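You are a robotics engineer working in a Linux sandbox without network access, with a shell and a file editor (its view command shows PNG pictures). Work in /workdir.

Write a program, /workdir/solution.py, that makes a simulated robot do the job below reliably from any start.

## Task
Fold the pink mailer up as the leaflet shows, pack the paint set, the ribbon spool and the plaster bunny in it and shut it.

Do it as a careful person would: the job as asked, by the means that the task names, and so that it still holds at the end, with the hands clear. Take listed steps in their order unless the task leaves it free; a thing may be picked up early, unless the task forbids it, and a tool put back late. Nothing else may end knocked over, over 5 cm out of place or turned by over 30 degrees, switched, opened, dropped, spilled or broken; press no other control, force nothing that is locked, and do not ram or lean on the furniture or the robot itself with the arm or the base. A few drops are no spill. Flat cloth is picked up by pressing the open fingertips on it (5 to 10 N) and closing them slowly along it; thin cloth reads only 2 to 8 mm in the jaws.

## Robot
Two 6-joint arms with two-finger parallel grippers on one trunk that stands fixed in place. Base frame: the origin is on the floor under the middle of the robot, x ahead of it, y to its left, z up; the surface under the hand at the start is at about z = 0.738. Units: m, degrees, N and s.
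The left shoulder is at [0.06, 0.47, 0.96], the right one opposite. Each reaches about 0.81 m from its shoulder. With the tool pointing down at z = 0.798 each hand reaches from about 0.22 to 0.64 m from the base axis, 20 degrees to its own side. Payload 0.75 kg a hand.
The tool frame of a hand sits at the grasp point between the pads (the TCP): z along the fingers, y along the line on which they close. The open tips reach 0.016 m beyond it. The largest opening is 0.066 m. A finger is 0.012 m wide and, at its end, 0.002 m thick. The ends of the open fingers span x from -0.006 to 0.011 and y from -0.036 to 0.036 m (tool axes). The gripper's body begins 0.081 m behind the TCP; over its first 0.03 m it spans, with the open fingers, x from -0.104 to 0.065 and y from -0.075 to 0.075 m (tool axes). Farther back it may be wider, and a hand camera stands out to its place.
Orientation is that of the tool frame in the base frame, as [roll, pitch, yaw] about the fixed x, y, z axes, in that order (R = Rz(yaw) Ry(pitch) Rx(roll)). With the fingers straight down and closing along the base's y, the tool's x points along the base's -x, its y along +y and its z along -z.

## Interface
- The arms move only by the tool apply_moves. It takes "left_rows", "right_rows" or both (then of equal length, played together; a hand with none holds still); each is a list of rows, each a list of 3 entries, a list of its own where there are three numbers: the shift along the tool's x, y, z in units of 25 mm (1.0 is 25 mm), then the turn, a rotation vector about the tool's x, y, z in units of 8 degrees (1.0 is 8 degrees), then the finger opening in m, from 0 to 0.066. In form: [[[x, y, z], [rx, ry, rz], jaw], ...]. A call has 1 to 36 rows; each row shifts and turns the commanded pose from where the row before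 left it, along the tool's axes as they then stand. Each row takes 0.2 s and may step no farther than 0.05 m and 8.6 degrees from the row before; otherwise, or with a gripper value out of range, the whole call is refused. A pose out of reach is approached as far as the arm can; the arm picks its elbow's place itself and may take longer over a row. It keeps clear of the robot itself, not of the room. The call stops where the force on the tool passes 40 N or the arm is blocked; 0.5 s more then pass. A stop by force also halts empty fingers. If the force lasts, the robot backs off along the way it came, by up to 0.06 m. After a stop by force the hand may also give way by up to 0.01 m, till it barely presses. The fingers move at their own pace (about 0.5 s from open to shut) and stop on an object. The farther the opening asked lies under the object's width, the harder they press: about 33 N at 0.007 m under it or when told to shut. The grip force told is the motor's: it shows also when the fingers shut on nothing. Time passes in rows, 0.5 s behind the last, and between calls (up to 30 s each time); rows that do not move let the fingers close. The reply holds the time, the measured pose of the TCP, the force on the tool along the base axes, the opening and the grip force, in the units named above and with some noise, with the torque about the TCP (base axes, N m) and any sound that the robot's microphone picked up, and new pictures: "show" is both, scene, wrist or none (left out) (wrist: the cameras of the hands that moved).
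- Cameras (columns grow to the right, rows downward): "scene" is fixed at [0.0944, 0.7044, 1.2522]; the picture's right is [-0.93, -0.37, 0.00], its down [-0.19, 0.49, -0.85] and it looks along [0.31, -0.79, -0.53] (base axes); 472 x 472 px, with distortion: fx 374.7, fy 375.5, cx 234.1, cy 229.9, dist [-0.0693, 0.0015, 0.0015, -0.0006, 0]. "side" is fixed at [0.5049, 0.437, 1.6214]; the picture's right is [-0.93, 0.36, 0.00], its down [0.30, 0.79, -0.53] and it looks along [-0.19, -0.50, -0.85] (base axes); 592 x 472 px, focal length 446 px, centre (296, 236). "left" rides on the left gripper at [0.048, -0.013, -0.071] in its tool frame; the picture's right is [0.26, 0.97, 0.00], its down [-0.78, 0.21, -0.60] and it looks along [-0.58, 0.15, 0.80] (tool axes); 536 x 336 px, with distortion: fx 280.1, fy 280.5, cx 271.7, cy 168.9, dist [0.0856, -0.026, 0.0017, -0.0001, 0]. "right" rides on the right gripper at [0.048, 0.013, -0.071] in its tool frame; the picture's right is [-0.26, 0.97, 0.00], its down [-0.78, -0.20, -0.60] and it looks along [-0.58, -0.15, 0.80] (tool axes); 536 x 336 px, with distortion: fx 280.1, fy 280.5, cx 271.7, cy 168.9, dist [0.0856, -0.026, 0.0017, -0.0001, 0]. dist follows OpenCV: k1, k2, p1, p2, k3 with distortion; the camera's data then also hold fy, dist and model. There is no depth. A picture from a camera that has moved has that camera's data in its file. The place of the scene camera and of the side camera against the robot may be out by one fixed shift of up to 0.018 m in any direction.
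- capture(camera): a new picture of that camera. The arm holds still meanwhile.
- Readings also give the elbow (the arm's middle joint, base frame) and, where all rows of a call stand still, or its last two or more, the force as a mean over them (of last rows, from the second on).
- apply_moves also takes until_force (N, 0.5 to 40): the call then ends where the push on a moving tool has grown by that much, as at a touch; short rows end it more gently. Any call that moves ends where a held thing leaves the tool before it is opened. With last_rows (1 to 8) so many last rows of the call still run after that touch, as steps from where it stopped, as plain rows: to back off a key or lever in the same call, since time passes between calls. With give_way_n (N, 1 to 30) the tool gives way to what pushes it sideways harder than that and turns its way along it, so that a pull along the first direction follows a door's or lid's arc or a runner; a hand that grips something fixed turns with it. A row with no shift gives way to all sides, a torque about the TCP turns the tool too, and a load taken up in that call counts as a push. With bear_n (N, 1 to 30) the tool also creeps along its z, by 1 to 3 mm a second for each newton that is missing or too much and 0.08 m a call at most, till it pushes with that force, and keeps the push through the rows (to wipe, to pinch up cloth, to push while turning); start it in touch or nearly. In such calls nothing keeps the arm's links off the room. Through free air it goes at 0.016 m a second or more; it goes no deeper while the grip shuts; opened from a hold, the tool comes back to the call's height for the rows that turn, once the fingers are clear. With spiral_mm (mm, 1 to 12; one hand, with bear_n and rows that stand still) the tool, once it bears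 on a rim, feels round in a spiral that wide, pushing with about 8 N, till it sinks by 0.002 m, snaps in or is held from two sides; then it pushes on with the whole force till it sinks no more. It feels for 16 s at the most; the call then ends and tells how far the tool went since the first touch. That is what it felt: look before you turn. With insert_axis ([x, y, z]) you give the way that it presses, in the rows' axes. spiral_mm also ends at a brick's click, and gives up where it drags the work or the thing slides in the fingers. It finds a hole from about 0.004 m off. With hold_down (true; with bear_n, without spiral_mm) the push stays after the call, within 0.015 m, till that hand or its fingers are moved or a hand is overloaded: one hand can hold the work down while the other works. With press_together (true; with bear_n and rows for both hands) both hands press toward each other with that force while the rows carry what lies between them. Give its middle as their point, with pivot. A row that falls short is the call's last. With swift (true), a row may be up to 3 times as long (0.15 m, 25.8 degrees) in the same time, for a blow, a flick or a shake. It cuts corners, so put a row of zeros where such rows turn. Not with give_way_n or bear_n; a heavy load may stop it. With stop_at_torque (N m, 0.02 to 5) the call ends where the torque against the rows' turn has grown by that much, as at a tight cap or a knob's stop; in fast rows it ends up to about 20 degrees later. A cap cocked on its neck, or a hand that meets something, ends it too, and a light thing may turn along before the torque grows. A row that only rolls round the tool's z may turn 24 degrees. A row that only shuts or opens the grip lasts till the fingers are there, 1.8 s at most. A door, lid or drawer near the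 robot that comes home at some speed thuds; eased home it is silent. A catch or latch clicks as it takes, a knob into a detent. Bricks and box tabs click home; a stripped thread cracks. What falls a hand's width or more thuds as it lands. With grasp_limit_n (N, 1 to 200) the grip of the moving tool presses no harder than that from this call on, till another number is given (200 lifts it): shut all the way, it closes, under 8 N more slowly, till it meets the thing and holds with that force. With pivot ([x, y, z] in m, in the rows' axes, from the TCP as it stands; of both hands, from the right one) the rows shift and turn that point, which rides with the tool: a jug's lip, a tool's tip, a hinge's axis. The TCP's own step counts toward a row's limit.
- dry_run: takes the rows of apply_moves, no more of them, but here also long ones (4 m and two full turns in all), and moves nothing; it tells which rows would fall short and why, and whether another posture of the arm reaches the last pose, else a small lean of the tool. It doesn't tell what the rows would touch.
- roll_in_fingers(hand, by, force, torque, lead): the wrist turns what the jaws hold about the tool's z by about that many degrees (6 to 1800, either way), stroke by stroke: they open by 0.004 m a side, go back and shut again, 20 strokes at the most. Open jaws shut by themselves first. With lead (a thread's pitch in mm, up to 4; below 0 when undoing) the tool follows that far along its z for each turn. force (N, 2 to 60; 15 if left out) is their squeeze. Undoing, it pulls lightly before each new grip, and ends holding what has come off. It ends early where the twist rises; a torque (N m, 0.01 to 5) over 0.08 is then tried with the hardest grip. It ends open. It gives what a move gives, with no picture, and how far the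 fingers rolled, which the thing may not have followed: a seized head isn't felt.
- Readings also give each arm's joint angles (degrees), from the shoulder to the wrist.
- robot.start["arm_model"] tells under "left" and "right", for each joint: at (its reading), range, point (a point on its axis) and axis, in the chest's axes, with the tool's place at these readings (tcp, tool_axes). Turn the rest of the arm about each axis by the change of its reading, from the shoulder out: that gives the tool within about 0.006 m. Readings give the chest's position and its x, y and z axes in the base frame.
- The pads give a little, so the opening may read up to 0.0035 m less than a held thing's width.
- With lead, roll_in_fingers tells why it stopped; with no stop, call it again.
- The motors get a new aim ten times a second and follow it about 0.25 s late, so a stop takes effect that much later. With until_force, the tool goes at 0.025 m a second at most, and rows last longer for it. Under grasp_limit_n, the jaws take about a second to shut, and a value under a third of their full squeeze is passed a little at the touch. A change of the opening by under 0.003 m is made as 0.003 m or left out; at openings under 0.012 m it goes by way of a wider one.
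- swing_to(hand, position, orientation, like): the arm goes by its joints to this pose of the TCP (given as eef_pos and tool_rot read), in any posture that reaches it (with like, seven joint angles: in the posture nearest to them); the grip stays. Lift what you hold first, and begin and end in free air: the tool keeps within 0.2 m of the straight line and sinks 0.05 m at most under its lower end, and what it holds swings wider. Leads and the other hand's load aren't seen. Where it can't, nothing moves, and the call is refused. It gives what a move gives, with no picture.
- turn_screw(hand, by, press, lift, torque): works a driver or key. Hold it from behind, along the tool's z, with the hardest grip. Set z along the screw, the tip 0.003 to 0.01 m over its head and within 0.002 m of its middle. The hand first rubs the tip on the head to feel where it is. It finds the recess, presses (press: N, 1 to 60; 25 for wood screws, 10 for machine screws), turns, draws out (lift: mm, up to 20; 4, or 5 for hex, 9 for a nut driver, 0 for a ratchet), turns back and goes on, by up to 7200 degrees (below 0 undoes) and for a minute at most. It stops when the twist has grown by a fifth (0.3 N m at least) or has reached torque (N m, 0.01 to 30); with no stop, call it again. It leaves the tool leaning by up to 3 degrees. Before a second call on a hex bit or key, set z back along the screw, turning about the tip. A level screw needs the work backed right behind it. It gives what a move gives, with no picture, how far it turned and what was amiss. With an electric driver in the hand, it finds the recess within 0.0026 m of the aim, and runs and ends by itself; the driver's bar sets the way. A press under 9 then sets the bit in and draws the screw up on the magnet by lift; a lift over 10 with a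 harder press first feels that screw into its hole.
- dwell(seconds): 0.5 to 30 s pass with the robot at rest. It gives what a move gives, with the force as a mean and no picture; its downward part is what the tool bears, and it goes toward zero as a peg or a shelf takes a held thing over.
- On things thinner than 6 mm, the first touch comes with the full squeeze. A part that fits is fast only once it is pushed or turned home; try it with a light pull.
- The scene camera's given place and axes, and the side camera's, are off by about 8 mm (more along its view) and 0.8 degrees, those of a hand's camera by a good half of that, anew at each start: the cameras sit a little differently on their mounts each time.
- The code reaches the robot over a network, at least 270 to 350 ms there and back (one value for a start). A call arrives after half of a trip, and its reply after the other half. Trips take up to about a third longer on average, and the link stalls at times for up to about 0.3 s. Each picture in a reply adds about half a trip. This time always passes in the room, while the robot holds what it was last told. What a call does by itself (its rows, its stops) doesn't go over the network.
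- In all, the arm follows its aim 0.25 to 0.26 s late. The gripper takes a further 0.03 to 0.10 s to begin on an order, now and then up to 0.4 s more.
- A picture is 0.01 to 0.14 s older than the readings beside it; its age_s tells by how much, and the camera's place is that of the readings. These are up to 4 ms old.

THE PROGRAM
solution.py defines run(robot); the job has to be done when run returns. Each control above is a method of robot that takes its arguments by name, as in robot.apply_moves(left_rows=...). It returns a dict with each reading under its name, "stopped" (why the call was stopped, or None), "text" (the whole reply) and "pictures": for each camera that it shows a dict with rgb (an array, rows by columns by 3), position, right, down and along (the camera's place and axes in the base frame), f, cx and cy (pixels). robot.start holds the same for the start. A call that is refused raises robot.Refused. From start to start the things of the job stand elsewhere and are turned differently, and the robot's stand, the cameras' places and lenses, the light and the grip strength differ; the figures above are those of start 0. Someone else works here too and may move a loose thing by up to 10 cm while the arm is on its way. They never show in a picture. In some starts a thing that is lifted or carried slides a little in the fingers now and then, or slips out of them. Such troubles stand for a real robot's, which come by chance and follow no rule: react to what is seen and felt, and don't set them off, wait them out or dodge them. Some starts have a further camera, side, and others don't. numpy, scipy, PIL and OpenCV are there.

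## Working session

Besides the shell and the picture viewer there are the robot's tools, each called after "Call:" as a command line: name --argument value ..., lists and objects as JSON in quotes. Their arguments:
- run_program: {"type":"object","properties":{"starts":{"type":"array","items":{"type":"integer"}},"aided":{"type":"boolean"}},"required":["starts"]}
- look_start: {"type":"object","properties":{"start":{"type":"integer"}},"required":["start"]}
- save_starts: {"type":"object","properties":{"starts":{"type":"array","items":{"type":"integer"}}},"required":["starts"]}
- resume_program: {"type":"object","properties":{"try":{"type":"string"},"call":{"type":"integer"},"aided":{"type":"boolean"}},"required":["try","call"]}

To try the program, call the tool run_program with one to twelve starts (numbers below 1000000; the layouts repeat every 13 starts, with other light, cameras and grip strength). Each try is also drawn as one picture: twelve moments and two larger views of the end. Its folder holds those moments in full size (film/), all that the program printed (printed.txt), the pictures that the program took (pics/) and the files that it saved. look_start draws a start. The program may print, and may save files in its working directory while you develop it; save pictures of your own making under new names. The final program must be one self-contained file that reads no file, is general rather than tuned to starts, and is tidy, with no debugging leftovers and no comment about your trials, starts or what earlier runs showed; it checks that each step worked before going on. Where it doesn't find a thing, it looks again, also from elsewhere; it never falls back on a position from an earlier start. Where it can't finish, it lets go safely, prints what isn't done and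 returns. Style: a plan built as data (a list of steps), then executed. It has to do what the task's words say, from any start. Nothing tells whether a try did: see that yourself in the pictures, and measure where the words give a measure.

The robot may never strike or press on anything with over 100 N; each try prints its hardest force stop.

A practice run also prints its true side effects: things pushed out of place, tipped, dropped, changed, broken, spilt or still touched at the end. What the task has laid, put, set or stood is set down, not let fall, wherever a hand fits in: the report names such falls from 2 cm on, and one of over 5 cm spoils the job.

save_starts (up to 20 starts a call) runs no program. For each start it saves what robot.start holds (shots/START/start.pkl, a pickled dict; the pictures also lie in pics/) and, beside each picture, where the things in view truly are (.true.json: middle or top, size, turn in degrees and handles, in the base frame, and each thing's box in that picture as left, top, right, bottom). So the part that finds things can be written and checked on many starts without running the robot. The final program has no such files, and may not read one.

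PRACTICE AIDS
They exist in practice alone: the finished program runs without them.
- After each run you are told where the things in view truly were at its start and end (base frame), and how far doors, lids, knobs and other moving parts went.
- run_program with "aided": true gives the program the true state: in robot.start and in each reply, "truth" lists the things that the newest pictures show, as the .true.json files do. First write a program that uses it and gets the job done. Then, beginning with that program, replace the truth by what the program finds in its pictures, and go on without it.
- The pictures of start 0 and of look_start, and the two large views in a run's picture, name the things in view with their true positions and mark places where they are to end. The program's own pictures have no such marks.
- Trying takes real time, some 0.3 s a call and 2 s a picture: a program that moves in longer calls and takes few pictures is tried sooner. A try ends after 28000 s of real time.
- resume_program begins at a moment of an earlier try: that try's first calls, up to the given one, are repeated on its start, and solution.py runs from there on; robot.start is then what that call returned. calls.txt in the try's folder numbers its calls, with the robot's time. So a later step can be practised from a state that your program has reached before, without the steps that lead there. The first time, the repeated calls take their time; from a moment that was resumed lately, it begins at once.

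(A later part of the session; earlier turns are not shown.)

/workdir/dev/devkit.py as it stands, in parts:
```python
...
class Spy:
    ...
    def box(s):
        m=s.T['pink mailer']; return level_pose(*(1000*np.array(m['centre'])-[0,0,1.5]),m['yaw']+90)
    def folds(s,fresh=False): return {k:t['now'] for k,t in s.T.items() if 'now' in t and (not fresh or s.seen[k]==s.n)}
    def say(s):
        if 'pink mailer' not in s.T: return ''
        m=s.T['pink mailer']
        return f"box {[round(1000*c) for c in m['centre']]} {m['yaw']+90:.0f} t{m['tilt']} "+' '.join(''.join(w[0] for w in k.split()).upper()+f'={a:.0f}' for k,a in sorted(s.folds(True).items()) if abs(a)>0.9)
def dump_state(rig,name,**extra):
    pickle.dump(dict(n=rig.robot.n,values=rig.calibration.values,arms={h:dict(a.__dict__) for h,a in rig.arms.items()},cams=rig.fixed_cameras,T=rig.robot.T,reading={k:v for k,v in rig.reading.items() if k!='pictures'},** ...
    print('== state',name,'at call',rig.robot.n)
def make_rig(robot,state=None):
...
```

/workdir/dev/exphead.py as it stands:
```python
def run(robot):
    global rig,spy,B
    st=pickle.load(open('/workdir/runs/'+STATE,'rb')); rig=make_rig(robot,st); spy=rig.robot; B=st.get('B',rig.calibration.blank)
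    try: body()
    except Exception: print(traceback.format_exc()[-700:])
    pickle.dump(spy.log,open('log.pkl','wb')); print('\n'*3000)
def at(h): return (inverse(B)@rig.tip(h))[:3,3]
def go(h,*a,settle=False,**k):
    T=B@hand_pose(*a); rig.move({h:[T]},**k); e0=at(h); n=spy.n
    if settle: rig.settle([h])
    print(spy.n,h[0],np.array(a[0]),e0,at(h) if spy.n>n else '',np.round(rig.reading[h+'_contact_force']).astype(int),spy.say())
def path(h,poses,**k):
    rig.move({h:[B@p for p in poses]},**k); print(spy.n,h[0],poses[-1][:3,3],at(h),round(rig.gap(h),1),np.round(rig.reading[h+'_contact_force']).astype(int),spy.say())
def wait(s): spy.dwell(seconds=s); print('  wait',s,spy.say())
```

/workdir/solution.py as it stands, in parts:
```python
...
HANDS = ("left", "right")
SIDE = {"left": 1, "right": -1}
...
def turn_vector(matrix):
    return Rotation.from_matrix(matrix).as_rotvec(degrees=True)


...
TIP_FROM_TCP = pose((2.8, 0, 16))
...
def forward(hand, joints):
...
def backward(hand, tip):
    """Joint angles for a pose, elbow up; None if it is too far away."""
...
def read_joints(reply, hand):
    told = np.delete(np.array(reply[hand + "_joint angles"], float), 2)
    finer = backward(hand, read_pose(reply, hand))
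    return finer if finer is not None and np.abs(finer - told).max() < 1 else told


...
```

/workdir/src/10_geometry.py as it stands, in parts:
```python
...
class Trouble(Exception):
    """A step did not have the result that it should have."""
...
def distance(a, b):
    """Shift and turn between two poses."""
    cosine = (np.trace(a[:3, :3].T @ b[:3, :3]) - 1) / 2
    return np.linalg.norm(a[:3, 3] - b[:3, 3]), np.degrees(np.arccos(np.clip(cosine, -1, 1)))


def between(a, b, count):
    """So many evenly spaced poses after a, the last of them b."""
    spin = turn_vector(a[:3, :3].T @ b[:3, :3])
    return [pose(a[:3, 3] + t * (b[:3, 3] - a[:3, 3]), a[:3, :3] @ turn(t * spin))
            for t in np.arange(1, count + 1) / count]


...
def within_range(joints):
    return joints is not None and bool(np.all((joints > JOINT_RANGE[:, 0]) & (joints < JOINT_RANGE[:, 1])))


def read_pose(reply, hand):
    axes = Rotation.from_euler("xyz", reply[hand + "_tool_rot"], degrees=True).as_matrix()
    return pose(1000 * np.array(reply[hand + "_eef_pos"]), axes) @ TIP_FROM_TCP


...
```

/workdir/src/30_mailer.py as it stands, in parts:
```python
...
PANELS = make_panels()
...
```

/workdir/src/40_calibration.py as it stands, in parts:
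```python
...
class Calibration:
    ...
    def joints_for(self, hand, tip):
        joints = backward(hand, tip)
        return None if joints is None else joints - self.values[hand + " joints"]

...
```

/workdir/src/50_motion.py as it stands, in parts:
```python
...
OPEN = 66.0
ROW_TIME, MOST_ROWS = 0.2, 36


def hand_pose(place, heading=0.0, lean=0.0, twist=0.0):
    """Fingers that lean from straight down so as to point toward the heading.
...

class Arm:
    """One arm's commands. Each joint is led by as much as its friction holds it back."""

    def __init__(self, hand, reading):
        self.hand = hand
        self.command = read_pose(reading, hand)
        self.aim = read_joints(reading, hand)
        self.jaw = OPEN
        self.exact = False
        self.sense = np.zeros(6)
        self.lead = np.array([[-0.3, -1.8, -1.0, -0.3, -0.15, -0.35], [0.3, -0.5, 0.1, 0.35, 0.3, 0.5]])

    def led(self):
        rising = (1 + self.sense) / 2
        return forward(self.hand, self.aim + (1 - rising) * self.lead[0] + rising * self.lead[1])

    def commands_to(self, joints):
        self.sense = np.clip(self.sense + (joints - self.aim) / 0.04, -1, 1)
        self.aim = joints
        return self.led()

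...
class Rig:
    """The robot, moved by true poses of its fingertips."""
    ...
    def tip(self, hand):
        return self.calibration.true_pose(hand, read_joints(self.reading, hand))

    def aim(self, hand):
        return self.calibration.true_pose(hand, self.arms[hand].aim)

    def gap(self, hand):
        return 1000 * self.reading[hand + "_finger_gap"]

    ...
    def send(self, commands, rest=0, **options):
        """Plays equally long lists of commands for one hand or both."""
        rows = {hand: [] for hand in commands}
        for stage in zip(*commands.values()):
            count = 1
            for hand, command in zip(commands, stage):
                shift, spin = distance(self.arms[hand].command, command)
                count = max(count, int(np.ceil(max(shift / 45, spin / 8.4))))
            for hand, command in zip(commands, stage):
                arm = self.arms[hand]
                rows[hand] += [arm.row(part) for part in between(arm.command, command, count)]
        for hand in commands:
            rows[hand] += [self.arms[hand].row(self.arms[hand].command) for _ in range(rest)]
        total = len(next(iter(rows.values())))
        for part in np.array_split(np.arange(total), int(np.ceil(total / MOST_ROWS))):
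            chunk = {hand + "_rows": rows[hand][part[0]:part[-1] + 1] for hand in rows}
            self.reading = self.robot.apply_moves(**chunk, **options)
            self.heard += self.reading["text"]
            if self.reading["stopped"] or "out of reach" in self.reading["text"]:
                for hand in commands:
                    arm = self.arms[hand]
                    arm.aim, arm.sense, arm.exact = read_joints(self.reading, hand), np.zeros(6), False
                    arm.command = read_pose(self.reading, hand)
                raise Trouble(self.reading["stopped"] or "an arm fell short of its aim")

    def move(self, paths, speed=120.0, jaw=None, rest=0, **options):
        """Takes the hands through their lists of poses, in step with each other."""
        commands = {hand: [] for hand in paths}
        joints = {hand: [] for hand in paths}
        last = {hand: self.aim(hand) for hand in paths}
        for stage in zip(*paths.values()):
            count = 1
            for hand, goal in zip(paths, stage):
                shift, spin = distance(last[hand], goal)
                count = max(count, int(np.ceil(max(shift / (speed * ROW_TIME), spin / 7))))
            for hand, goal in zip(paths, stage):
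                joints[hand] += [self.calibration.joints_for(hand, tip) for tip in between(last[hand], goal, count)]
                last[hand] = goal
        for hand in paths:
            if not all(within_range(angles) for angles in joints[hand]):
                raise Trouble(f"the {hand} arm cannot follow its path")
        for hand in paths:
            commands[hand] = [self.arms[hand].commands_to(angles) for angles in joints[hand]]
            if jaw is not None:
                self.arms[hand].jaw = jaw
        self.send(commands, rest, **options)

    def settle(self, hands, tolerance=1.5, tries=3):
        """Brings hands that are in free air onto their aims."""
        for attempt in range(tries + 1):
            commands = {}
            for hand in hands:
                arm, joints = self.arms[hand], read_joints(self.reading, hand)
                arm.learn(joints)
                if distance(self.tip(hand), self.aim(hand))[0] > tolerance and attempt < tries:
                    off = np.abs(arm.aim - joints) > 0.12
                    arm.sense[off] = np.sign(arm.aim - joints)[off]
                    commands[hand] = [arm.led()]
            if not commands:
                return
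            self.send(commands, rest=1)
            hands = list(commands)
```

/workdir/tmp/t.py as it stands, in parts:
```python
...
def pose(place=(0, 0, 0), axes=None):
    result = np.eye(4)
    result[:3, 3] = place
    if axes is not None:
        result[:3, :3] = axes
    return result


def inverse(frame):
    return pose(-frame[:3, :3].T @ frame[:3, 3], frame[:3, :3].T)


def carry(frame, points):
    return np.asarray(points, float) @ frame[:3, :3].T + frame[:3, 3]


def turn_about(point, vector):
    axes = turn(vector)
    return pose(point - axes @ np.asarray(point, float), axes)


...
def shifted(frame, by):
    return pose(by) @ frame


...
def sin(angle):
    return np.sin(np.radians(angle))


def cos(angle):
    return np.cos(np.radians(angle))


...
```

```bash
cd /workdir && cat >> dev/exphead.py <<'E'
def tpath(*a,**k):
    try: path(*a,**k)
    except Trouble as e: print('TROUBLE',e,spy.say())
def low(h):
    T=inverse(B)@rig.tip(h); g=rig.gap(h)/2
    return carry(T,[(x,y,0) for x in(-5,5) for y in (-g-1.5,g+1.5)])[:,2].min()
def pad(p,heading,lean,twist,gap):
    T=hand_pose(p,heading,lean,twist); s=np.sign(T[:2,1]@[cos(heading),sin(heading)])
    return T@pose((0,s*gap/2,0))
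def swung(name,a): P=PANELS[name]; return turn_about(P.crease,a*P.axis)
def hook(h,name,edge,heading,twist,angles,pre=3):
    d=np.array([cos(heading),sin(heading),0]); e=np.array([*edge,0.0])
    path(h,[pad(e-3.5*d+30*Z,heading,7,twist,66)],jaw=66); path(h,[pad(e-3.5*d+7*Z,heading,7,twist,66)],speed=50); rig.settle([h])
    for i in range(5):
        z=low(h)
        if z<1.2: break
        rig.move({h:[shifted(rig.aim(h),(0,0,-max(0.6,0.8*(z-0.5))))]},speed=20)
    print('  low',i,round(z,2),at(h))
    rig.move({h:[rig.aim(h)]},jaw=50,rest=1)
    print('  shut',round(rig.gap(h),1),at(h),round(low(h),2),rig.reading[h+'_grasp_force'],rig.reading[h+'_contact_force'],spy.say())
    for aa in angles: tpath(h,[pad(carry(swung(name,a),e+(4.5+pre)*d+0.5*Z),heading,7+0.0*a,twist,50) for a in aa],speed=40)
E
cat > dev/exp.py <<'E'
STATE='004_start9/state_cal.pkl'
def body():
    o=(90,25,-90)
    go('right',(20,-20,40),*o,jaw=66,settle=True); go('right',(20,-20,-6),*o,speed=30)
    u=80
    hook('left','left back ear',(u,145),-90,180,[(5,15),(30,),(45,)])
    tpath('left',[pad((u,150,55),-90,7,180,50),pad((u,200,55),-90,7,180,50)]); wait(10)
    o=(-90,40,180)
    H=lambda v,w: hand_pose((u,v,w),*o)
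    A=lambda *aa: [H(90+45*cos(a)+3*sin(a),1.5+45*sin(a)-2*cos(a)) for a in aa]
    path('left',[H(170,40)],jaw=0); path('left',[H(160,6)])
    for aa,t in (((8,20,45,70),0),((50,70,90),0),((70,90,120),0),((90,120),10),((90,120,150),0)):
        tpath('left',A(*aa),speed=50)
        if t: wait(t)
        tpath('left',A(*aa[-2:0:-1])+[H(150,40)]); wait(10)
    wait(30);wait(30)
    u=0
    path('left',[hand_pose((40,240,60),*o)])
    hook('left','left inner wall',(0,237.2),-90,180,[(5,15),(30,),(45,)])
    tpath('left',[pad((u,240,65),-90,7,180,50),pad((u,290,65),-90,7,180,50)]); wait(10)
    path('left',[H(260,40)],jaw=0); path('left',[H(250,5)]); path('left',[H(228,5)],speed=50)
    for a,r in ((10,130),(20,125),(40,120),(60,115),(80,115),(100,115),(115,115)): tpath('left',[H(93.3+r*cos(a),1+r*sin(a))],speed=60)
    tpath('left',[H(150,150),H(250,120)]); wait(10)
E
./mk
```

```text
(no output)
```

Call:
resume_program --try "004_start9" --call 35 --aided true

```text
start 9: the program ran to its end; ended at 285 s after 49 calls; force stops 1, the hardest at 49 N; side effects: kit box is still touched; kit box left inner is still touched; picture: runs/010_start9/film.png
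truly, at the start (base frame, m): pink mailer middle [0.335, -0.019, 0.742], turned -77.0 degrees; paint set middle [0.558, -0.388, 0.757], turned -171.0 degrees; pink mailer inside top [0.339, -0.018, 0.744], turned -77.0 degrees; ribbon spool middle [0.55, -0.318, 0.756], turned -174.0 degrees; plaster bunny middle [0.566, -0.468, 0.776], turned -84.0 degrees; pink mailer back wall middle [0.426, 0.001, 0.742], turned to -0.0 degrees (shut 90.0, open 0.0); pink mailer left outer wall middle [0.307, 0.106, 0.742], turned to -0.0 degrees (shut 90.0, open 0.0); pink mailer left back ear middle [0.4, 0.114, 0.742], turned to 0.0 degrees (shut 90.0, open 0.0); pink mailer front wall middle [0.244, -0.04, 0.742], turned to 0.0 degrees (shut 90.0, open 0.0); pink mailer left wall top middle [0.299, 0.143, 0.742], turned to 0.0 degrees (shut 90.0, open 0.0); pink mailer left front ear middle [0.22, 0.074, 0.742], turned to -0.0 degrees (shut 90.0, open 0.0); pink mailer right outer wall middle [0.363, -0.144, 0.742], turned to -0.0 degrees (shut 90.0, open 0.0); pink mailer right back ear middle [0.45, -0.113, 0.742], turned to 0.0 degrees (shut 90.0, open 0.0); pink mailer lid middle [0.516, 0.021, 0.742], turned to -0.0 degrees (shut 90.0, open 0.0); pink mailer left inner wall middle [0.291, 0.179, 0.742], turned to 0.0 degrees (shut 90.0, open 0.0); pink mailer right front ear middle [0.27, -0.153, 0.742], turned to -0.0 degrees (shut 90.0, open 0.0)
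truly, at the end (base frame, m): pink mailer middle [0.338, -0.014, 0.742], turned -78.0 degrees; paint set middle [0.558, -0.388, 0.757], turned -171.0 degrees; pink mailer inside top [0.342, -0.013, 0.744], turned -78.0 degrees; ribbon spool middle [0.55, -0.318, 0.756], turned -174.0 degrees; plaster bunny middle [0.566, -0.468, 0.776], turned -84.0 degrees; pink mailer left inner wall middle [0.295, 0.184, 0.742], turned to 0.0 degrees (shut 90.0, open 0.0); pink mailer left wall top middle [0.303, 0.148, 0.743], turned to -0.0 degrees (shut 90.0, open 0.0); pink mailer back wall middle [0.43, 0.006, 0.742], turned to -0.0 degrees (shut 90.0, open 0.0); pink mailer left outer wall middle [0.311, 0.111, 0.743], turned to 0.0 degrees (shut 90.0, open 0.0); pink mailer right outer wall middle [0.366, -0.139, 0.743], turned to 0.0 degrees (shut 90.0, open 0.0); pink mailer front wall middle [0.247, -0.034, 0.743], turned to 0.0 degrees (shut 90.0, open 0.0); pink mailer right back ear middle [0.453, -0.108, 0.743], turned to 0.0 degrees (shut 90.0, open 0.0); pink mailer left front ear middle [0.224, 0.08, 0.743], turned to 0.0 degrees (shut 90.0, open 0.0); pink mailer left back ear middle [0.404, 0.119, 0.743], turned to 0.0 degrees (shut 90.0, open 0.0); pink mailer right wall top middle [0.374, -0.176, 0.743], turned to -0.0 degrees (shut 90.0, open 0.0); pink mailer right front ear middle [0.273, -0.148, 0.743], turned to 0.0 degrees (shut 90.0, open 0.0)
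truly, parts that move: pink mailer back wall turns from 90 (shut) to 0 (open) degrees: -0 at the start, -0 to -0 on the way, -0 at the end; pink mailer left outer wall turns from 90 (shut) to 0 (open) degrees: -0 at the start, -0 to -0 on the way, 0 at the end; pink mailer left back ear turns from 90 (shut) to 0 (open) degrees: 0 at the start, -0.1 to 0 on the way, 0 at the end; pink mailer front wall turns from 90 (shut) to 0 (open) degrees: 0 at the start, 0 to 0 on the way, 0 at the end; pink mailer left wall top turns from 90 (shut) to 0 (open) degrees: 0 at the start, 0 to 0 on the way, -0 at the end; pink mailer left front ear turns from 90 (shut) to 0 (open) degrees: -0 at the start, -0 to -0 on the way, 0 at the end; pink mailer right outer wall turns from 90 (shut) to 0 (open) degrees: -0 at the start, -0 to -0 on the way, 0 at the end; pink mailer right back ear turns from 90 (shut) to 0 (open) degrees: 0 at the start, 0 to 0 on the way, 0 at the end
```

```bash
cd /workdir && ./out 200
```

```text
/workdir/runs/010_start9/
37 r [ 20 -20  40] [ 20.1 -21.4  38.7] [ 21.2 -19.7  39.5] [-6 -7  4] box [335, -19, 742] 13 t0 
38 r [ 20 -20  -6] [ 23.  -15.7   5.3]  [-5 -9 15] box [337, -15, 742] 12 t0 
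39 l [ 80.  115.7  34. ] [ 76.9 116.   34.2] 65.9 [-5  6  2] box [337, -15, 742] 12 t0 
40 l [ 80.  115.7  11. ] [ 77.1 114.6  12.3] 65.9 [ 1 -1  3] box [337, -15, 742] 12 t0 
  low 4 2.73 [ 81.5 114.5   7.2]
  shut 51.5 [ 82.8 117.1   6. ] 2.73 3.1 [-8.8, 9.9, 15.3] box [338, -15, 742] 12 t0 
50 l [ 80.  111.3  15.9] [ 80.8 111.7  15.4] 49.9 [ 1 -1 -5] box [338, -15, 742] 12 t0 
51 l [ 80.  106.8  27.4] [ 80.  108.1  25.6] 49.9 [ 1  0 -5] box [338, -15, 742] 12 t0 
52 l [80.  99.5 37.4] [ 80.5 100.5  35.7] 49.9 [ 0  0 -5] box [338, -15, 742] 12 t0 
53 l [ 80.  175.2  58. ] [ 80.4 172.7  59.6] 49.9 [ 6 -6 -4] box [338, -15, 742] 12 t0 
  wait 10 box [338, -15, 742] 12 t0 
55 l [ 80. 170.  40.] [ 81.3 169.3  41.7] 0.0 [ 0 -2  3] box [338, -15, 742] 12 t0 
56 l [ 80. 160.   6.] [ 82.3 160.6   8. ] 0.0 [-4  3  4] box [338, -15, 742] 12 t0 
57 l [ 80.  108.2  43.1] [ 81.4 109.2  44.6] 0.0 [ 0  1 -6] box [338, -15, 742] 12 t0 
58 l [ 80. 150.  40.] [ 82.2 148.8  42.7] 0.0 [ 4 -5 -6] box [338, -15, 742] 12 t0 
  wait 10 box [338, -15, 742] 12 t0 
60 l [80.  93.  46.5] [81.2 94.1 48. ] 0.0 [-6  5  3] box [338, -15, 742] 12 t0 
61 l [ 80. 150.  40.] [ 82.8 148.2  42.4] 0.0 [ 6 -4 -5] box [338, -15, 742] 12 t0 
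  wait 10 box [338, -14, 742] 12 t0 
63 l [80.  70.1 41.5] [80.7 71.1 42.3] 0.0 [-6  6  3] box [338, -14, 742] 12 t0 
64 l [ 80. 150.  40.] [ 82.8 148.7  42.8] 0.0 [ 6 -5 -5] box [338, -14, 742] 12 t0 
  wait 10 box [338, -14, 742] 12 t0 
66 l [80.  70.1 41.5] [80.1 70.6 42.1] 0.0 [-6  6  4] box [338, -14, 742] 12 t0 
  wait 10 box [338, -14, 742] 12 t0 
68 l [ 80. 150.  40.] [ 82.3 148.9  41.6] 0.0 [ 7 -4 -4] box [338, -14, 742] 12 t0 
  wait 10 box [338, -14, 742] 12 t0 
70 l [80.  52.5 25.7] [80.5 53.8 26.1] 0.0 [-5  6  4] box [338, -14, 742] 12 t0 
71 l [ 80. 150.  40.] [ 82.4 148.1  41.8] 0.0 [ 7 -5 -5] box [338, -14, 742] 12 t0 
  wait 10 box [338, -14, 742] 12 t0 
  wait 30 box [338, -14, 742] 12 t0 
  wait 30 box [338, -14, 742] 12 t0 
75 l [ 40. 240.  60.] [ 43.3 238.3  63.4] 0.0 [ 5 -3 -5] box [338, -14, 742] 12 t0 
76 l [ -0.  207.9  34. ] [  1.  206.5  36.2] 65.9 [-4  6  3] box [338, -14, 742] 12 t0 
77 l [ -0.  207.9  11. ] [  0.9 206.3  14.1] 65.9 [ 0 -1  5] box [338, -14, 742] 12 t0 
  low 4 2.91 [  0.6 206.9   7.3]
   ! 84 stops so far: 1, the hardest at 49 N
   ! 84 stopped in row 1 (left hand): the force on the tool passed its limit at 49 N (the readings are from after the stop); the commanded pose is now the measured one
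dy
    hook('left','left inner wall',(0,237.2),-90,180,[(5,15),(30,),(45,)])
    ~~~~^^^^^^^^^^^^^^^^^^^^^^^^^^^^^^^^^^^^^^^^^^^^^^^^^^^^^^^^^^^^^^^^^
  File "solution.py", line 695, in hook
    rig.move({h:[rig.aim(h)]},jaw=50,rest=1)
    ~~~~~~~~^^^^^^^^^^^^^^^^^^^^^^^^^^^^^^^^
  File "solution.py", line 607, in move
    self.send(commands, rest, **options)
    ~~~~~~~~~^^^^^^^^^^^^^^^^^^^^^^^^^^^
  File "solution.py", line 585, in send
    raise Trouble(self.reading["stopped"] or "an arm fell short of its aim")
<run_path>.Trouble: stopped in row 1 (left hand): the force on the tool passed its limit at 49 N (the readings are from after the stop); the commanded pose is now the measured one
```

```bash
cd /workdir && cat > tmp/t.py <<'E'
import sys,pickle,glob; sys.path.insert(0,'/workdir')
from solution import *
np.set_printoptions(precision=3)
def jac(hand,q):
    T=forward(hand,q)@inverse(TIP_FROM_TCP); J=np.zeros((6,6))
    for i in range(6):
        d=np.zeros(6); d[i]=1e-3; T2=forward(hand,q+d)@inverse(TIP_FROM_TCP)
        J[:3,i]=(T2[:3,3]-T[:3,3])/1000/np.radians(1e-3); J[3:,i]=turn_vector(T2[:3,:3]@T[:3,:3].T)/1e-3
    return J
D=[]
for f in ['runs/009_start9/log.pkl','runs/010_start9/log.pkl','runs/008_start9/log.pkl']:
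    for l in pickle.load(open(f,'rb')):
        r=l['rep']
        if 'left_eef_pos' not in r or r['stopped']: continue
        for h in HANDS:
            q=read_joints(r,h); c=backward(h,l['arms'][h][2]); J=jac(h,q)
            tau=-J.T@np.r_[r[h+'_contact_force'],r[h+'_ft_torque']]
            D.append(np.r_[c-q,tau,q,SIDE[h]])
D=np.array(D)
for j in range(6):
  for s in(1,-1):
    E=D[D[:,-1]==s]
    A=np.c_[np.radians(E[:,j]),np.ones(len(E))]; k,*_=np.linalg.lstsq(A,E[:,6+j],rcond=None)
    print(j,s,k,np.std(A@k-E[:,6+j]),np.percentile(E[:,j],[0,5,95,100]),np.percentile(E[:,6+j],[0,5,95,100]))
E
python3 tmp/t.py
```

```text
0 1 [15.037  0.137] 0.3921025840756581 [-0.491 -0.491  0.469  0.901] [-0.582 -0.485  0.819  1.347]
0 -1 [202.329  -1.187] 0.31006176309642935 [0.292 0.318 0.481 0.489] [-0.623 -0.353  0.77   0.998]
1 1 [91.551  1.484] 1.0310509034958477 [-2.19  -1.889  0.297  1.245] [-3.072 -2.271  3.648  6.382]
1 -1 [204.152   3.642] 0.7102359865981887 [-0.637  0.185  0.611  0.624] [-0.304  4.539  5.943  6.493]
2 1 [205.94    0.937] 0.778788421757528 [-1.121 -0.972  0.366  0.533] [-3.111 -2.652  2.402  2.755]
2 -1 [76.854  0.025] 0.47290602659062875 [-1.042 -0.476  0.157  0.176] [-2.828 -1.046  0.357  0.716]
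3 1 [-6.706  0.014] 0.2412301578947152 [-0.494 -0.109  1.246  1.674] [-0.461 -0.403  0.351  0.438]
3 -1 [-7.181 -0.089] 0.10444769573749392 [-0.103  0.016  0.433  0.653] [-0.361 -0.276  0.058  0.199]
4 1 [56.855  0.313] 1.068273181041664 [-1.539 -0.969  0.265  0.477] [-2.941 -1.799  1.649  1.859]
4 -1 [25.774 -1.568] 0.2597642836129761 [-1.105 -1.01  -0.539 -0.025] [-2.698 -2.405 -1.481 -1.403]
5 1 [4.457 0.02 ] 0.06953525848151769 [-1.728 -1.461  0.548  0.773] [-0.176 -0.137  0.118  0.169]
5 -1 [ 2.898 -0.046] 0.03534093479777507 [-0.89  -0.85  -0.106  0.227] [-0.16  -0.129 -0.015  0.023]
```

```bash
cd /workdir && python3 - <<'E'
s=open('src/50_motion.py').read()
s=s.replace('''ROW_TIME, MOST_ROWS = 0.2, 36
''','''ROW_TIME, MOST_ROWS = 0.2, 36
STIFFNESS = np.array([43, 265, 227, 10.4, 37, 10.4])
''')
s=s.replace('''class Arm:
''','''def give(hand, joints, push):
    """By how much the soft joints yield when the fingertips push with this force."""
    if not np.any(push):
        return np.zeros(6)
    levers = np.array([forward(hand, joints + 0.01 * one)[:3, 3] for one in np.eye(6)]) - forward(hand, joints)[:3, 3]
    return np.degrees(levers / 1000 / np.radians(0.01) @ push / STIFFNESS)


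class Arm:
''')
s=s.replace('''        self.sense = np.zeros(6)
''','''        self.sense = np.zeros(6)
        self.push = np.zeros(3)
''')
s=s.replace('''        return forward(self.hand, self.aim + (1 - rising) * self.lead[0] + rising * self.lead[1])

    def commands_to(self, joints):
''','''        lead = (1 - rising) * self.lead[0] + rising * self.lead[1]
        return forward(self.hand, self.aim + lead + give(self.hand, self.aim, self.push))

    def commands_to(self, joints, push):
''')
s=s.replace("        self.aim = joints\n","        self.aim, self.push = joints, push\n")
s=s.replace("arm.command = read_pose(self.reading, hand)\n","arm.command, arm.push = read_pose(self.reading, hand), np.zeros(3)\n")
a=s.index("    def move(self"); b=s.index("    def settle(")
s=s[:a]+'''    def move(self, paths, speed=120.0, jaw=None, rest=0, **options):
        """Takes the hands through their lists of poses, in step with each other.

        An entry may be a pair of a pose and the force with which the hand is to push there.
        """
        steps = {hand: [] for hand in paths}
        last = {hand: (self.aim(hand), self.arms[hand].push) for hand in paths}
        for stage in zip(*paths.values()):
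            goals = {hand: goal if isinstance(goal, tuple) else (goal, np.zeros(3)) for hand, goal in zip(paths, stage)}
            count = 1
            for hand, (goal, push) in goals.items():
                shift, spin = distance(last[hand][0], goal)
                strain = np.abs(give(hand, self.arms[hand].aim, push - last[hand][1])).max()
                count = max(count, int(np.ceil(max(shift / (speed * ROW_TIME), spin / 7, strain))))
            for hand, (goal, push) in goals.items():
                steps[hand] += zip([self.calibration.joints_for(hand, tip) for tip in between(last[hand][0], goal, count)],
                                   np.linspace(last[hand][1], push, count + 1)[1:])
            last = goals
        for hand in paths:
            if not all(within_range(joints) for joints, _ in steps[hand]):
                raise Trouble(f"the {hand} arm cannot follow its path")
            if jaw is not None:
                self.arms[hand].jaw = jaw
        self.send({hand: [self.arms[hand].commands_to(*step) for step in steps[hand]] for hand in paths}, rest, **options)

'''+s[b:]
open('src/50_motion.py','w').write(s)
E
cat > dev/exphead.py <<'E'
def run(robot):
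    global rig,spy,B,OFF
    st=pickle.load(open('/workdir/runs/'+STATE,'rb')); rig=make_rig(robot,st); spy=rig.robot; B=st.get('B',rig.calibration.blank)
    OFF=st.get('OFF',B@inverse(spy.box()))
    try: body()
    except Exception: print(traceback.format_exc()[-500:])
    pickle.dump(spy.log,open('log.pkl','wb')); print('\n'*3000)
def save(name): dump_state(rig,name,B=B,OFF=OFF)
def locate():
    global B
    z=B[2,3]; B=OFF@spy.box(); B[2,3]=z
def at(h): return (inverse(B)@rig.tip(h))[:3,3]
def inB(p): return (B@p[0],B[:3,:3]@p[1]) if isinstance(p,tuple) else B@p
def path(h,poses,q=False,**k):
    try: rig.move({h:[inB(p) for p in poses]},**k)
    except Trouble as e:
        if 'held thing' not in str(e): raise
    a=(inverse(B)@rig.aim(h))[:3,3]
    if not q: print(spy.n,h[0],np.round(a).astype(int),at(h)-a,round(rig.gap(h)),np.round(rig.reading[h+'_contact_force']).astype(int),spy.say())
def wait(s): rig.reading=spy.dwell(seconds=s); print('  wait',s,spy.say())
def low(h):
    T=inverse(B)@rig.tip(h); g=rig.gap(h)/2
    return carry(T,[(x,y,0) for x in(-5,5) for y in (-g-1.5,g+1.5)])[:,2].min()
def pad(p,heading,lean,twist,gap):
    T=hand_pose(p,heading,lean,twist); s=np.sign(T[:2,1]@[cos(heading),sin(heading)])
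    return T@pose((0,s*gap/2,0))
def swung(name,a): P=PANELS[name]; return turn_about(P.crease,a*P.axis)
def hold(h,p,o,f=15,jaw=66):
    T=hand_pose((*p,0),*o); T=shifted(T,(0,0,3-carry(T,[(x,y,0) for x in(-5,5) for y in (-jaw/2-1.5,jaw/2+1.5)])[:,2].min()))
    path(h,[shifted(T,40*Z)],jaw=jaw,q=1); path(h,[shifted(T,6*Z)],speed=60,q=1); rig.settle([h]); path(h,[T,(T,-f*Z)],speed=20); locate()
def hook(h,name,edge,heading,twist,angles,N=3):
    d=np.array([cos(heading),sin(heading),0]); e=np.array([*edge,0.0])
    path(h,[pad(e-3.5*d+30*Z,heading,7,twist,66)],jaw=66,q=1); path(h,[pad(e-3.5*d+7*Z,heading,7,twist,66)],speed=50,q=1); rig.settle([h])
    for i in range(5):
        z=low(h)
        if z<1.2: break
        rig.move({h:[shifted(rig.aim(h),(0,0,-max(0.6,0.8*(z-0.5))))]},speed=20)
    print('  low',i,round(z,2),at(h))
    if z>2: raise Trouble('high')
    rig.move({h:[rig.aim(h)]},jaw=54,rest=1)
    print('  shut',round(rig.gap(h),1),at(h),round(low(h),2),rig.reading[h+'_grasp_force'],rig.reading[h+'_contact_force'],spy.say())
    for aa in angles: path(h,[(pad(carry(swung(name,a),e+0.7*Z),heading,7+0.0*a,twist,54),swung(name,a)[:3,:3]@(N*d+min(a/25,1)*0.5*Z)) for a in aa],speed=40)
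E
cat > dev/exp.py <<'E'
STATE='004_start9/state_cal.pkl'
def body():
    hold('right',(20,-20),(60,25,-120))
    u=80
    hook('left','left back ear',(u,145),-90,180,[(0,),(5,15),(30,),(45,)])
    path('left',[pad((u,140,50),-90,7,180,54),pad((u,200,55),-90,7,180,54)]); wait(10)
    o=(-90,40,180)
    H=lambda v,w: hand_pose((u,v,w),*o)
    A=lambda *aa: [H(90+45*cos(a)+3*sin(a),1.5+45*sin(a)-2*cos(a)) for a in aa]
    if spy.folds()['left back ear']>10:
      path('left',[H(170,40)],jaw=0,q=1); path('left',[H(160,6)])
      for aa,t in (((8,20,45,70),0),((50,70,90),0),((70,90,120),0),((90,120),10),((90,120,150),0)):
        path('left',A(*aa),speed=50)
        if t: wait(t)
        path('left',A(*aa[-2:0:-1])+[H(150,40)]); wait(10)
      wait(30);wait(30)
    u=0; locate()
    path('left',[hand_pose((40,240,60),*o)],q=1)
    hook('left','left inner wall',(0,237.2),-90,180,[(0,5,15),(30,),(45,)])
    path('left',[pad((u,230,58),-90,7,180,50),pad((u,290,65),-90,7,180,50)]); wait(10)
    if spy.folds()['left inner wall']<8: return
    path('left',[H(260,40)],jaw=0,q=1); path('left',[H(250,5)]); path('left',[H(228,5)],speed=50)
    for a,r in ((10,130),(20,125),(40,120),(60,115),(80,115),(100,115),(115,115)): path('left',[H(93.3+r*cos(a),1+r*sin(a))],speed=60)
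    path('left',[H(150,150),H(250,120)]); wait(10)
E
./mk
```

```text
(no output)
```

Call:
resume_program --try "004_start9" --call 35 --aided true

```text
start 9: the program ran to its end; ended at 296 s after 49 calls; force stops 0; side effects: kit box is still touched; picture: runs/011_start9/film.png
truly, at the start (base frame, m): pink mailer middle [0.335, -0.019, 0.742], turned -77.0 degrees; paint set middle [0.558, -0.388, 0.757], turned -171.0 degrees; pink mailer inside top [0.339, -0.018, 0.744], turned -77.0 degrees; ribbon spool middle [0.55, -0.318, 0.756], turned -174.0 degrees; plaster bunny middle [0.566, -0.468, 0.776], turned -84.0 degrees; pink mailer back wall middle [0.426, 0.001, 0.742], turned to -0.0 degrees (shut 90.0, open 0.0); pink mailer left outer wall middle [0.307, 0.106, 0.742], turned to -0.0 degrees (shut 90.0, open 0.0); pink mailer left back ear middle [0.4, 0.114, 0.742], turned to 0.0 degrees (shut 90.0, open 0.0); pink mailer front wall middle [0.244, -0.04, 0.742], turned to 0.0 degrees (shut 90.0, open 0.0); pink mailer left wall top middle [0.299, 0.143, 0.742], turned to 0.0 degrees (shut 90.0, open 0.0); pink mailer left front ear middle [0.22, 0.074, 0.742], turned to -0.0 degrees (shut 90.0, open 0.0); pink mailer right outer wall middle [0.363, -0.144, 0.742], turned to -0.0 degrees (shut 90.0, open 0.0); pink mailer right back ear middle [0.45, -0.113, 0.742], turned to 0.0 degrees (shut 90.0, open 0.0); pink mailer lid middle [0.516, 0.021, 0.742], turned to -0.0 degrees (shut 90.0, open 0.0); pink mailer left inner wall middle [0.291, 0.179, 0.742], turned to 0.0 degrees (shut 90.0, open 0.0); pink mailer right front ear middle [0.27, -0.153, 0.742], turned to -0.0 degrees (shut 90.0, open 0.0)
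truly, at the end (base frame, m): pink mailer middle [0.335, -0.02, 0.742], turned -78.0 degrees; paint set middle [0.558, -0.388, 0.757], turned -171.0 degrees; pink mailer inside top [0.339, -0.019, 0.744], turned -78.0 degrees; ribbon spool middle [0.55, -0.318, 0.756], turned -174.0 degrees; plaster bunny middle [0.566, -0.468, 0.776], turned -84.0 degrees; pink mailer back wall middle [0.427, 0.0, 0.742], turned to 0.0 degrees (shut 90.0, open 0.0); pink mailer left inner wall middle [0.292, 0.178, 0.749], turned to 5.2 degrees (shut 90.0, open 0.0); pink mailer right outer wall middle [0.363, -0.145, 0.743], turned to 0.0 degrees (shut 90.0, open 0.0); pink mailer front wall middle [0.244, -0.04, 0.743], turned to 0.0 degrees (shut 90.0, open 0.0); pink mailer right back ear middle [0.45, -0.114, 0.743], turned to 0.0 degrees (shut 90.0, open 0.0); pink mailer left wall top middle [0.3, 0.142, 0.743], turned to 5.0 degrees (shut 90.0, open 0.0); pink mailer right wall top middle [0.371, -0.182, 0.743], turned to -0.0 degrees (shut 90.0, open 0.0); pink mailer right front ear middle [0.27, -0.154, 0.743], turned to 0.0 degrees (shut 90.0, open 0.0); pink mailer left outer wall middle [0.308, 0.105, 0.743], turned to 0.0 degrees (shut 90.0, open 0.0); pink mailer left back ear middle [0.401, 0.11, 0.756], turned to 30.8 degrees (shut 90.0, open 0.0); pink mailer lid middle [0.516, 0.02, 0.742], turned to -0.0 degrees (shut 90.0, open 0.0)
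truly, parts that move: pink mailer back wall turns from 90 (shut) to 0 (open) degrees: -0 at the start, -0 to -0 on the way, 0 at the end; pink mailer left outer wall turns from 90 (shut) to 0 (open) degrees: -0 at the start, -0 to 2.9 on the way, 0 at the end; pink mailer left back ear turns from 90 (shut) to 0 (open) degrees: 0 at the start, 0 to 65.3 on the way, 30.8 at the end; pink mailer front wall turns from 90 (shut) to 0 (open) degrees: 0 at the start, 0 to 0 on the way, 0 at the end; pink mailer left wall top turns from 90 (shut) to 0 (open) degrees: 0 at the start, 0 to 21.8 on the way, 5 at the end; pink mailer left front ear turns from 90 (shut) to 0 (open) degrees: -0 at the start, -0 to -0 on the way, 0 at the end; pink mailer right outer wall turns from 90 (shut) to 0 (open) degrees: -0 at the start, -0 to -0 on the way, 0 at the end; pink mailer right back ear turns from 90 (shut) to 0 (open) degrees: 0 at the start, 0 to 0 on the way, 0 at the end
```

```bash
cd /workdir && ./out 200
```

```text
/workdir/runs/011_start9/
39 r [ 20 -20   5] [-0.9 -0.4  0.1] 66 [-1  0 16] box [335, -19, 742] 13 t0 
  low 2 0.95 [ 79.6 115.7   5.1]
  shut 54.4 [ 79.7 117.7   4. ] 0.73 0.8 [-3.8, 3.6, 3.9] box [335, -19, 742] 13 t0 
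47 l [ 80 118   4] [ 0.2 -0.9 -0.2] 55 [ 6 -3 -3] box [335, -19, 742] 13 t0 
48 l [ 80 117  18] [ 0.1  0.1 -3.4] 55 [ 1  4 -6] box [335, -19, 742] 13 t0 LBE=12
49 l [ 80 111  32] [ 0.2  0.9 -3.2] 55 [ 0  5 -5] box [335, -20, 742] 13 t0 LBE=27
50 l [ 80 103  43] [ 0.1  1.  -2. ] 55 [-1  5 -3] box [335, -20, 742] 13 t0 LBE=42
51 l [ 80 173  58] [ 1.4 -1.   1.2] 54 [ 6 -7 -3] box [335, -20, 742] 13 t0 LBE=17
  wait 10 box [335, -20, 742] 13 t0 LBE=17
54 l [ 80 160   6] [1.4 1.1 1.9] 0 [-4  4  4] box [335, -20, 742] 13 t0 LBE=17
55 l [ 80 108  43] [ 3.3  4.1 -1.3] 0 [ 1  1 -7] box [335, -20, 742] 12 t0 LBE=65
56 l [ 80 150  40] [ 2.8 -0.1  1.2] 0 [ 4 -4 -7] box [335, -20, 742] 12 t0 LBE=31
  wait 10 box [335, -20, 742] 12 t0 LBE=31
58 l [80 93 46] [1.3 0.9 0.8] 0 [-6  5  3] box [335, -20, 742] 12 t0 LBE=31
59 l [ 80 150  40] [3.9 0.4 1.3] 0 [ 6 -4 -6] box [335, -20, 742] 12 t0 LBE=31
  wait 10 box [335, -20, 742] 12 t0 LBE=31
61 l [80 70 41] [1.7 2.1 0.3] 0 [-6  6  3] box [335, -20, 742] 12 t0 LBE=31
62 l [ 80 150  40] [ 3.2 -0.3  1.5] 0 [ 6 -5 -6] box [335, -20, 742] 12 t0 LBE=31
  wait 10 box [335, -20, 742] 12 t0 LBE=31
64 l [80 70 41] [2.2 1.4 0.4] 0 [-4  5  5] box [335, -20, 742] 12 t0 LBE=31
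  wait 10 box [335, -20, 742] 12 t0 LBE=31
66 l [ 80 150  40] [ 4.2 -0.7  1.5] 0 [ 6 -5 -5] box [335, -20, 742] 12 t0 LBE=31
  wait 10 box [335, -20, 742] 12 t0 LBE=31
68 l [80 53 26] [1.5 2.1 0.1] 0 [-5  5  5] box [335, -20, 742] 12 t0 LBE=31
69 l [ 80 150  40] [ 4.5 -0.   1.3] 0 [ 6 -4 -6] box [335, -20, 742] 12 t0 LBE=31
  wait 10 box [335, -20, 742] 12 t0 LBE=31
  wait 30 box [335, -20, 742] 12 t0 LBE=31
  wait 30 box [335, -20, 742] 12 t0 LBE=31
  low 2 0.39 [  0.2 207.1   4.7]
  shut 54.1 [ -0.7 209.4   3.6] 0.26 0.4 [0.6, 0.5, 3.4] box [335, -20, 742] 12 t0 LBE=31
80 l [  0 208  22] [-0.3 -1.3  0.2] 55 [ 0  7 -6] box [335, -20, 742] 12 t0 LBE=31 LIW=5 LOW=2 LWT=5
81 l [  0 202  38] [-0.2  0.5  0.1] 55 [ 0  7 -5] box [335, -20, 742] 12 t0 LBE=31 LIW=11 LOW=3 LWT=12
82 l [  0 191  52] [-0.1 -0.2  0.1] 55 [ 0  6 -4] box [335, -20, 742] 12 t0 LBE=31 LIW=22 LWT=22
83 l [  0 265  68] [ 3.4 -1.9  3.6] 54 [ 5 -6 -3] box [335, -20, 742] 12 t0 LBE=31 LIW=5 LWT=5
  wait 10 box [335, -20, 742] 12 t0 LBE=31 LIW=5 LWT=5
```

```bash
cd /workdir
cat > dev/exp.py <<'E'
STATE='004_start9/state_cal.pkl'
def body():
    hold('right',(-10,-45),(60,25,-120))
    u=80
    hook('left','left back ear',(u,145),-90,180,[(0,5,15,30,45)])
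    path('left',[pad((u,140,50),-90,7,180,54),pad((u,200,55),-90,7,180,54)])
    H=lambda v,w,l=40: hand_pose((u,v,w),-90,l,180)
    A=lambda *aa: [H(90+42*cos(a)+3*sin(a),1.5+42*sin(a)-2*cos(a),min(45,max(0,110-a))) for a in aa]
    path('left',[H(170,40)],jaw=0,q=1); path('left',[H(160,6)],q=1); path('left',A(8),q=1)
    for top,t in ((70,0),(70,10),(70,30),(90,0),(90,0),(90,0),(120,0),(150,0),(175,0),(175,10)):
        aa=list(range(20,top,15))+[top]
        path('left',A(*aa),speed=80)
        if t: wait(t)
        path('left',A(*aa[::-1]))
    wait(30);wait(30)
    u=0; locate()
    path('left',[H(240,60)],q=1)
    hook('left','left inner wall',(0,237.2),-90,180,[(0,5,15,30,45,60)])
    path('left',[pad((u,225,65),-90,7,180,50),pad((u,290,65),-90,7,180,50)]); wait(10)
    path('left',[H(260,40)],jaw=0,q=1); path('left',[H(250,5)],q=1); path('left',[H(228,5)],speed=50)
    for a,r in ((10,130),(20,125),(40,120),(60,115),(80,115),(100,115),(115,115)): path('left',[H(93.3+r*cos(a),1+r*sin(a))],speed=60)
    path('left',[H(150,150),H(250,120)]); wait(10)
E
./mk
```

```text
(no output)
```

Call:
resume_program --try "004_start9" --call 35 --aided true

```text
start 9: the program ran to its end; ended at 342 s after 66 calls; force stops 0; side effects: kit box is still touched; picture: runs/012_start9/film.png
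truly, at the start (base frame, m): pink mailer middle [0.335, -0.019, 0.742], turned -77.0 degrees; paint set middle [0.558, -0.388, 0.757], turned -171.0 degrees; pink mailer inside top [0.339, -0.018, 0.744], turned -77.0 degrees; ribbon spool middle [0.55, -0.318, 0.756], turned -174.0 degrees; plaster bunny middle [0.566, -0.468, 0.776], turned -84.0 degrees; pink mailer back wall middle [0.426, 0.001, 0.742], turned to -0.0 degrees (shut 90.0, open 0.0); pink mailer left outer wall middle [0.307, 0.106, 0.742], turned to -0.0 degrees (shut 90.0, open 0.0); pink mailer left back ear middle [0.4, 0.114, 0.742], turned to 0.0 degrees (shut 90.0, open 0.0); pink mailer front wall middle [0.244, -0.04, 0.742], turned to 0.0 degrees (shut 90.0, open 0.0); pink mailer left wall top middle [0.299, 0.143, 0.742], turned to 0.0 degrees (shut 90.0, open 0.0); pink mailer left front ear middle [0.22, 0.074, 0.742], turned to -0.0 degrees (shut 90.0, open 0.0); pink mailer right outer wall middle [0.363, -0.144, 0.742], turned to -0.0 degrees (shut 90.0, open 0.0); pink mailer right back ear middle [0.45, -0.113, 0.742], turned to 0.0 degrees (shut 90.0, open 0.0); pink mailer lid middle [0.516, 0.021, 0.742], turned to -0.0 degrees (shut 90.0, open 0.0); pink mailer left inner wall middle [0.291, 0.179, 0.742], turned to 0.0 degrees (shut 90.0, open 0.0); pink mailer right front ear middle [0.27, -0.153, 0.742], turned to -0.0 degrees (shut 90.0, open 0.0)
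truly, at the end (base frame, m): pink mailer middle [0.336, -0.02, 0.742], turned -78.0 degrees; paint set middle [0.558, -0.388, 0.757], turned -171.0 degrees; pink mailer inside top [0.34, -0.019, 0.744], turned -78.0 degrees; ribbon spool middle [0.55, -0.318, 0.756], turned -174.0 degrees; plaster bunny middle [0.566, -0.468, 0.776], turned -84.0 degrees; pink mailer right outer wall middle [0.363, -0.145, 0.743], turned to 0.0 degrees (shut 90.0, open 0.0); pink mailer front wall middle [0.245, -0.04, 0.743], turned to 0.0 degrees (shut 90.0, open 0.0); pink mailer right front ear middle [0.27, -0.153, 0.743], turned to 0.0 degrees (shut 90.0, open 0.0); pink mailer left inner wall middle [0.303, 0.131, 0.832], turned to 9.9 degrees (shut 90.0, open 0.0); pink mailer right wall top middle [0.371, -0.182, 0.743], turned to -0.0 degrees (shut 90.0, open 0.0); pink mailer back wall middle [0.427, 0.0, 0.742], turned to 0.0 degrees (shut 90.0, open 0.0); pink mailer right back ear middle [0.45, -0.114, 0.743], turned to 0.0 degrees (shut 90.0, open 0.0); pink mailer left wall top middle [0.306, 0.117, 0.797], turned to 10.5 degrees (shut 90.0, open 0.0); pink mailer right inner wall middle [0.379, -0.219, 0.743], turned to -0.0 degrees (shut 90.0, open 0.0); pink mailer left outer wall middle [0.311, 0.093, 0.769], turned to 48.5 degrees (shut 90.0, open 0.0); pink mailer left front ear middle [0.221, 0.074, 0.743], turned to 0.0 degrees (shut 90.0, open 0.0)
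truly, parts that move: pink mailer back wall turns from 90 (shut) to 0 (open) degrees: -0 at the start, -0 to -0 on the way, 0 at the end; pink mailer left outer wall turns from 90 (shut) to 0 (open) degrees: -0 at the start, -0 to 102.3 on the way, 48.5 at the end; pink mailer left back ear turns from 90 (shut) to 0 (open) degrees: 0 at the start, 0 to 0 on the way, 0 at the end; pink mailer front wall turns from 90 (shut) to 0 (open) degrees: 0 at the start, 0 to 0 on the way, 0 at the end; pink mailer left wall top turns from 90 (shut) to 0 (open) degrees: 0 at the start, 0 to 27.3 on the way, 10.5 at the end; pink mailer left front ear turns from 90 (shut) to 0 (open) degrees: -0 at the start, -0 to -0 on the way, 0 at the end; pink mailer right outer wall turns from 90 (shut) to 0 (open) degrees: -0 at the start, -0 to -0 on the way, 0 at the end; pink mailer right back ear turns from 90 (shut) to 0 (open) degrees: 0 at the start, 0 to 0 on the way, 0 at the end
```

```bash
cd /workdir && ./out 200
```

```text
/workdir/runs/012_start9/
41 r [-10 -45   5] [-1.5 -1.3  0.1] 66 [-3 -4 16] box [335, -19, 742] 13 t0 
  low 2 0.96 [ 81.7 113.8   5.5]
  shut 54.7 [ 82.5 116.9   4.2] 0.78 1.5 [-3.0, 4.5, 3.7] box [335, -20, 742] 12 t0 
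50 l [ 80 103  43] [-7.6 -7.2 -0.2] 54 [ 0  2 -4] box [335, -20, 742] 12 t0 
51 l [ 80 173  58] [-0.6 -1.   1. ] 54 [ 7 -6 -4] box [335, -20, 742] 12 t0 
55 l [ 80 107  40] [-0.8  1.1  0.6] 0 [ 0  0 -6] box [335, -20, 742] 12 t0 
56 l [ 80 130  14] [1.8 0.1 2.7] 0 [ 0 -2  4] box [335, -20, 742] 12 t0 
57 l [ 80 107  40] [-0.5  0.7  0.4] 0 [ 0  2 -6] box [335, -20, 742] 12 t0 
  wait 10 box [335, -20, 742] 12 t0 
59 l [ 80 130  14] [2.  0.2 3. ] 0 [ 1 -2  3] box [335, -20, 742] 12 t0 
60 l [ 80 107  40] [-1.   1.4  0.1] 0 [-1  1 -6] box [335, -20, 742] 12 t0 
  wait 30 box [335, -20, 742] 12 t0 
62 l [ 80 130  14] [ 1.8 -0.1  2.3] 0 [ 1 -3  3] box [335, -20, 742] 12 t0 
63 l [80 93 43] [-0.9 -0.1  0.7] 0 [-6  7  3] box [335, -20, 742] 12 t0 
64 l [ 80 130  14] [ 1.4 -0.3  2.6] 0 [ 2 -2  5] box [335, -20, 742] 12 t0 
65 l [80 93 43] [-0.5  0.5  1.5] 0 [-6  6  3] box [335, -20, 742] 12 t0 
66 l [ 80 130  14] [1.1 0.1 2.4] 0 [ 1 -1  4] box [335, -20, 742] 12 t0 
67 l [80 93 43] [-1.2  0.4  1.1] 0 [-6  7  2] box [335, -20, 742] 12 t0 
68 l [ 80 130  14] [1.6 0.8 3. ] 0 [ 2 -2  4] box [335, -20, 742] 12 t0 
69 l [80 72 39] [-1.2  1.1  0. ] 0 [-8 10  2] box [335, -20, 742] 12 t0 
70 l [ 80 130  14] [1.1 1.3 2.2] 0 [ 1 -2  3] box [335, -20, 742] 12 t0 
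71 l [80 55 24] [-0.5  1.7  0.4] 0 [-7 10  2] box [335, -20, 742] 12 t0 
72 l [ 80 130  14] [1.3 1.1 2.4] 0 [ 1 -2  3] box [335, -20, 742] 12 t0 
73 l [80 48  7] [-1.1  2.1 -0.1] 0 [-8 11  2] box [335, -20, 742] 12 t0 
74 l [ 80 130  14] [0.9 0.5 1.8] 0 [ 1 -1  4] box [335, -20, 742] 12 t0 
75 l [80 48  7] [-1.1  2.2  0.3] 0 [-7 10  3] box [335, -20, 742] 12 t0 
  wait 10 box [335, -20, 742] 12 t0 
77 l [ 80 130  14] [1.5 0.7 2.6] 0 [ 1 -2  3] box [335, -20, 742] 12 t0 
  wait 30 box [335, -20, 742] 12 t0 
  wait 30 box [335, -20, 742] 12 t0 
  low 2 0.4 [  0.5 207.4   4.8]
  shut 54.7 [  0.1 209.2   4.1] 0.54 1.5 [-0.4, 1.7, 4.5] box [335, -20, 742] 12 t0 
87 l [  0 177  63] [ 0.9  3.7 -1.6] 55 [-3 11  5] box [335, -20, 742] 13 t0 LIW=27 LWT=27
88 l [  0 265  68] [ 2.6 -1.3  3.4] 54 [ 5 -6 -3] box [335, -20, 742] 13 t0 LIW=7 LWT=8
  wait 10 box [335, -20, 742] 13 t0 LIW=7 LWT=8
92 l [  0 228   5] [-1.6  4.5 -1.3] 0 [-4  7  4] box [335, -20, 742] 13 t0 LIW=7 LWT=7
93 l [  0 221  24] [0.4 2.5 1.8] 0 [-2  5 -7] box [336, -20, 742] 12 t0 LIW=16 LWT=17
94 l [  0 211  44] [0.7 1.8 1.1] 0 [-2  3 -5] box [336, -20, 742] 12 t0 LIW=20 LOW=5 LWT=21
95 l [  0 185  78] [1.3 2.2 1.6] 0 [ 0  1 -7] box [336, -20, 742] 12 t0 LIW=22 LOW=22 LWT=24
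96 l [  0 151 101] [1.  2.3 1.5] 0 [ 0  2 -6] box [336, -20, 742] 12 t0 LIW=22 LOW=41 LWT=24
97 l [  0 113 114] [-0.3  4.  -2.4] 0 [-4  8  3] box [336, -20, 742] 12 t0 LIW=18 LOW=64 LWT=20
98 l [  0  73 114] [-0.2  3.9 -2.4] 0 [-4  7  0] box [336, -20, 742] 12 t0 LIW=16 LOW=87 LWT=18
99 l [  0  45 105] [ 0.2  3.4 -1.8] 0 [-4  8  3] box [336, -20, 742] 12 t0 LIW=16 LOW=102 LWT=18
100 l [  0 250 120] [ 3.8 -0.7  4.5] 0 [ 5 -5 -3] box [336, -20, 742] 12 t0 LIW=10 LOW=48 LWT=10
  wait 10 box [336, -20, 742] 12 t0 LIW=10 LOW=48 LWT=10
```

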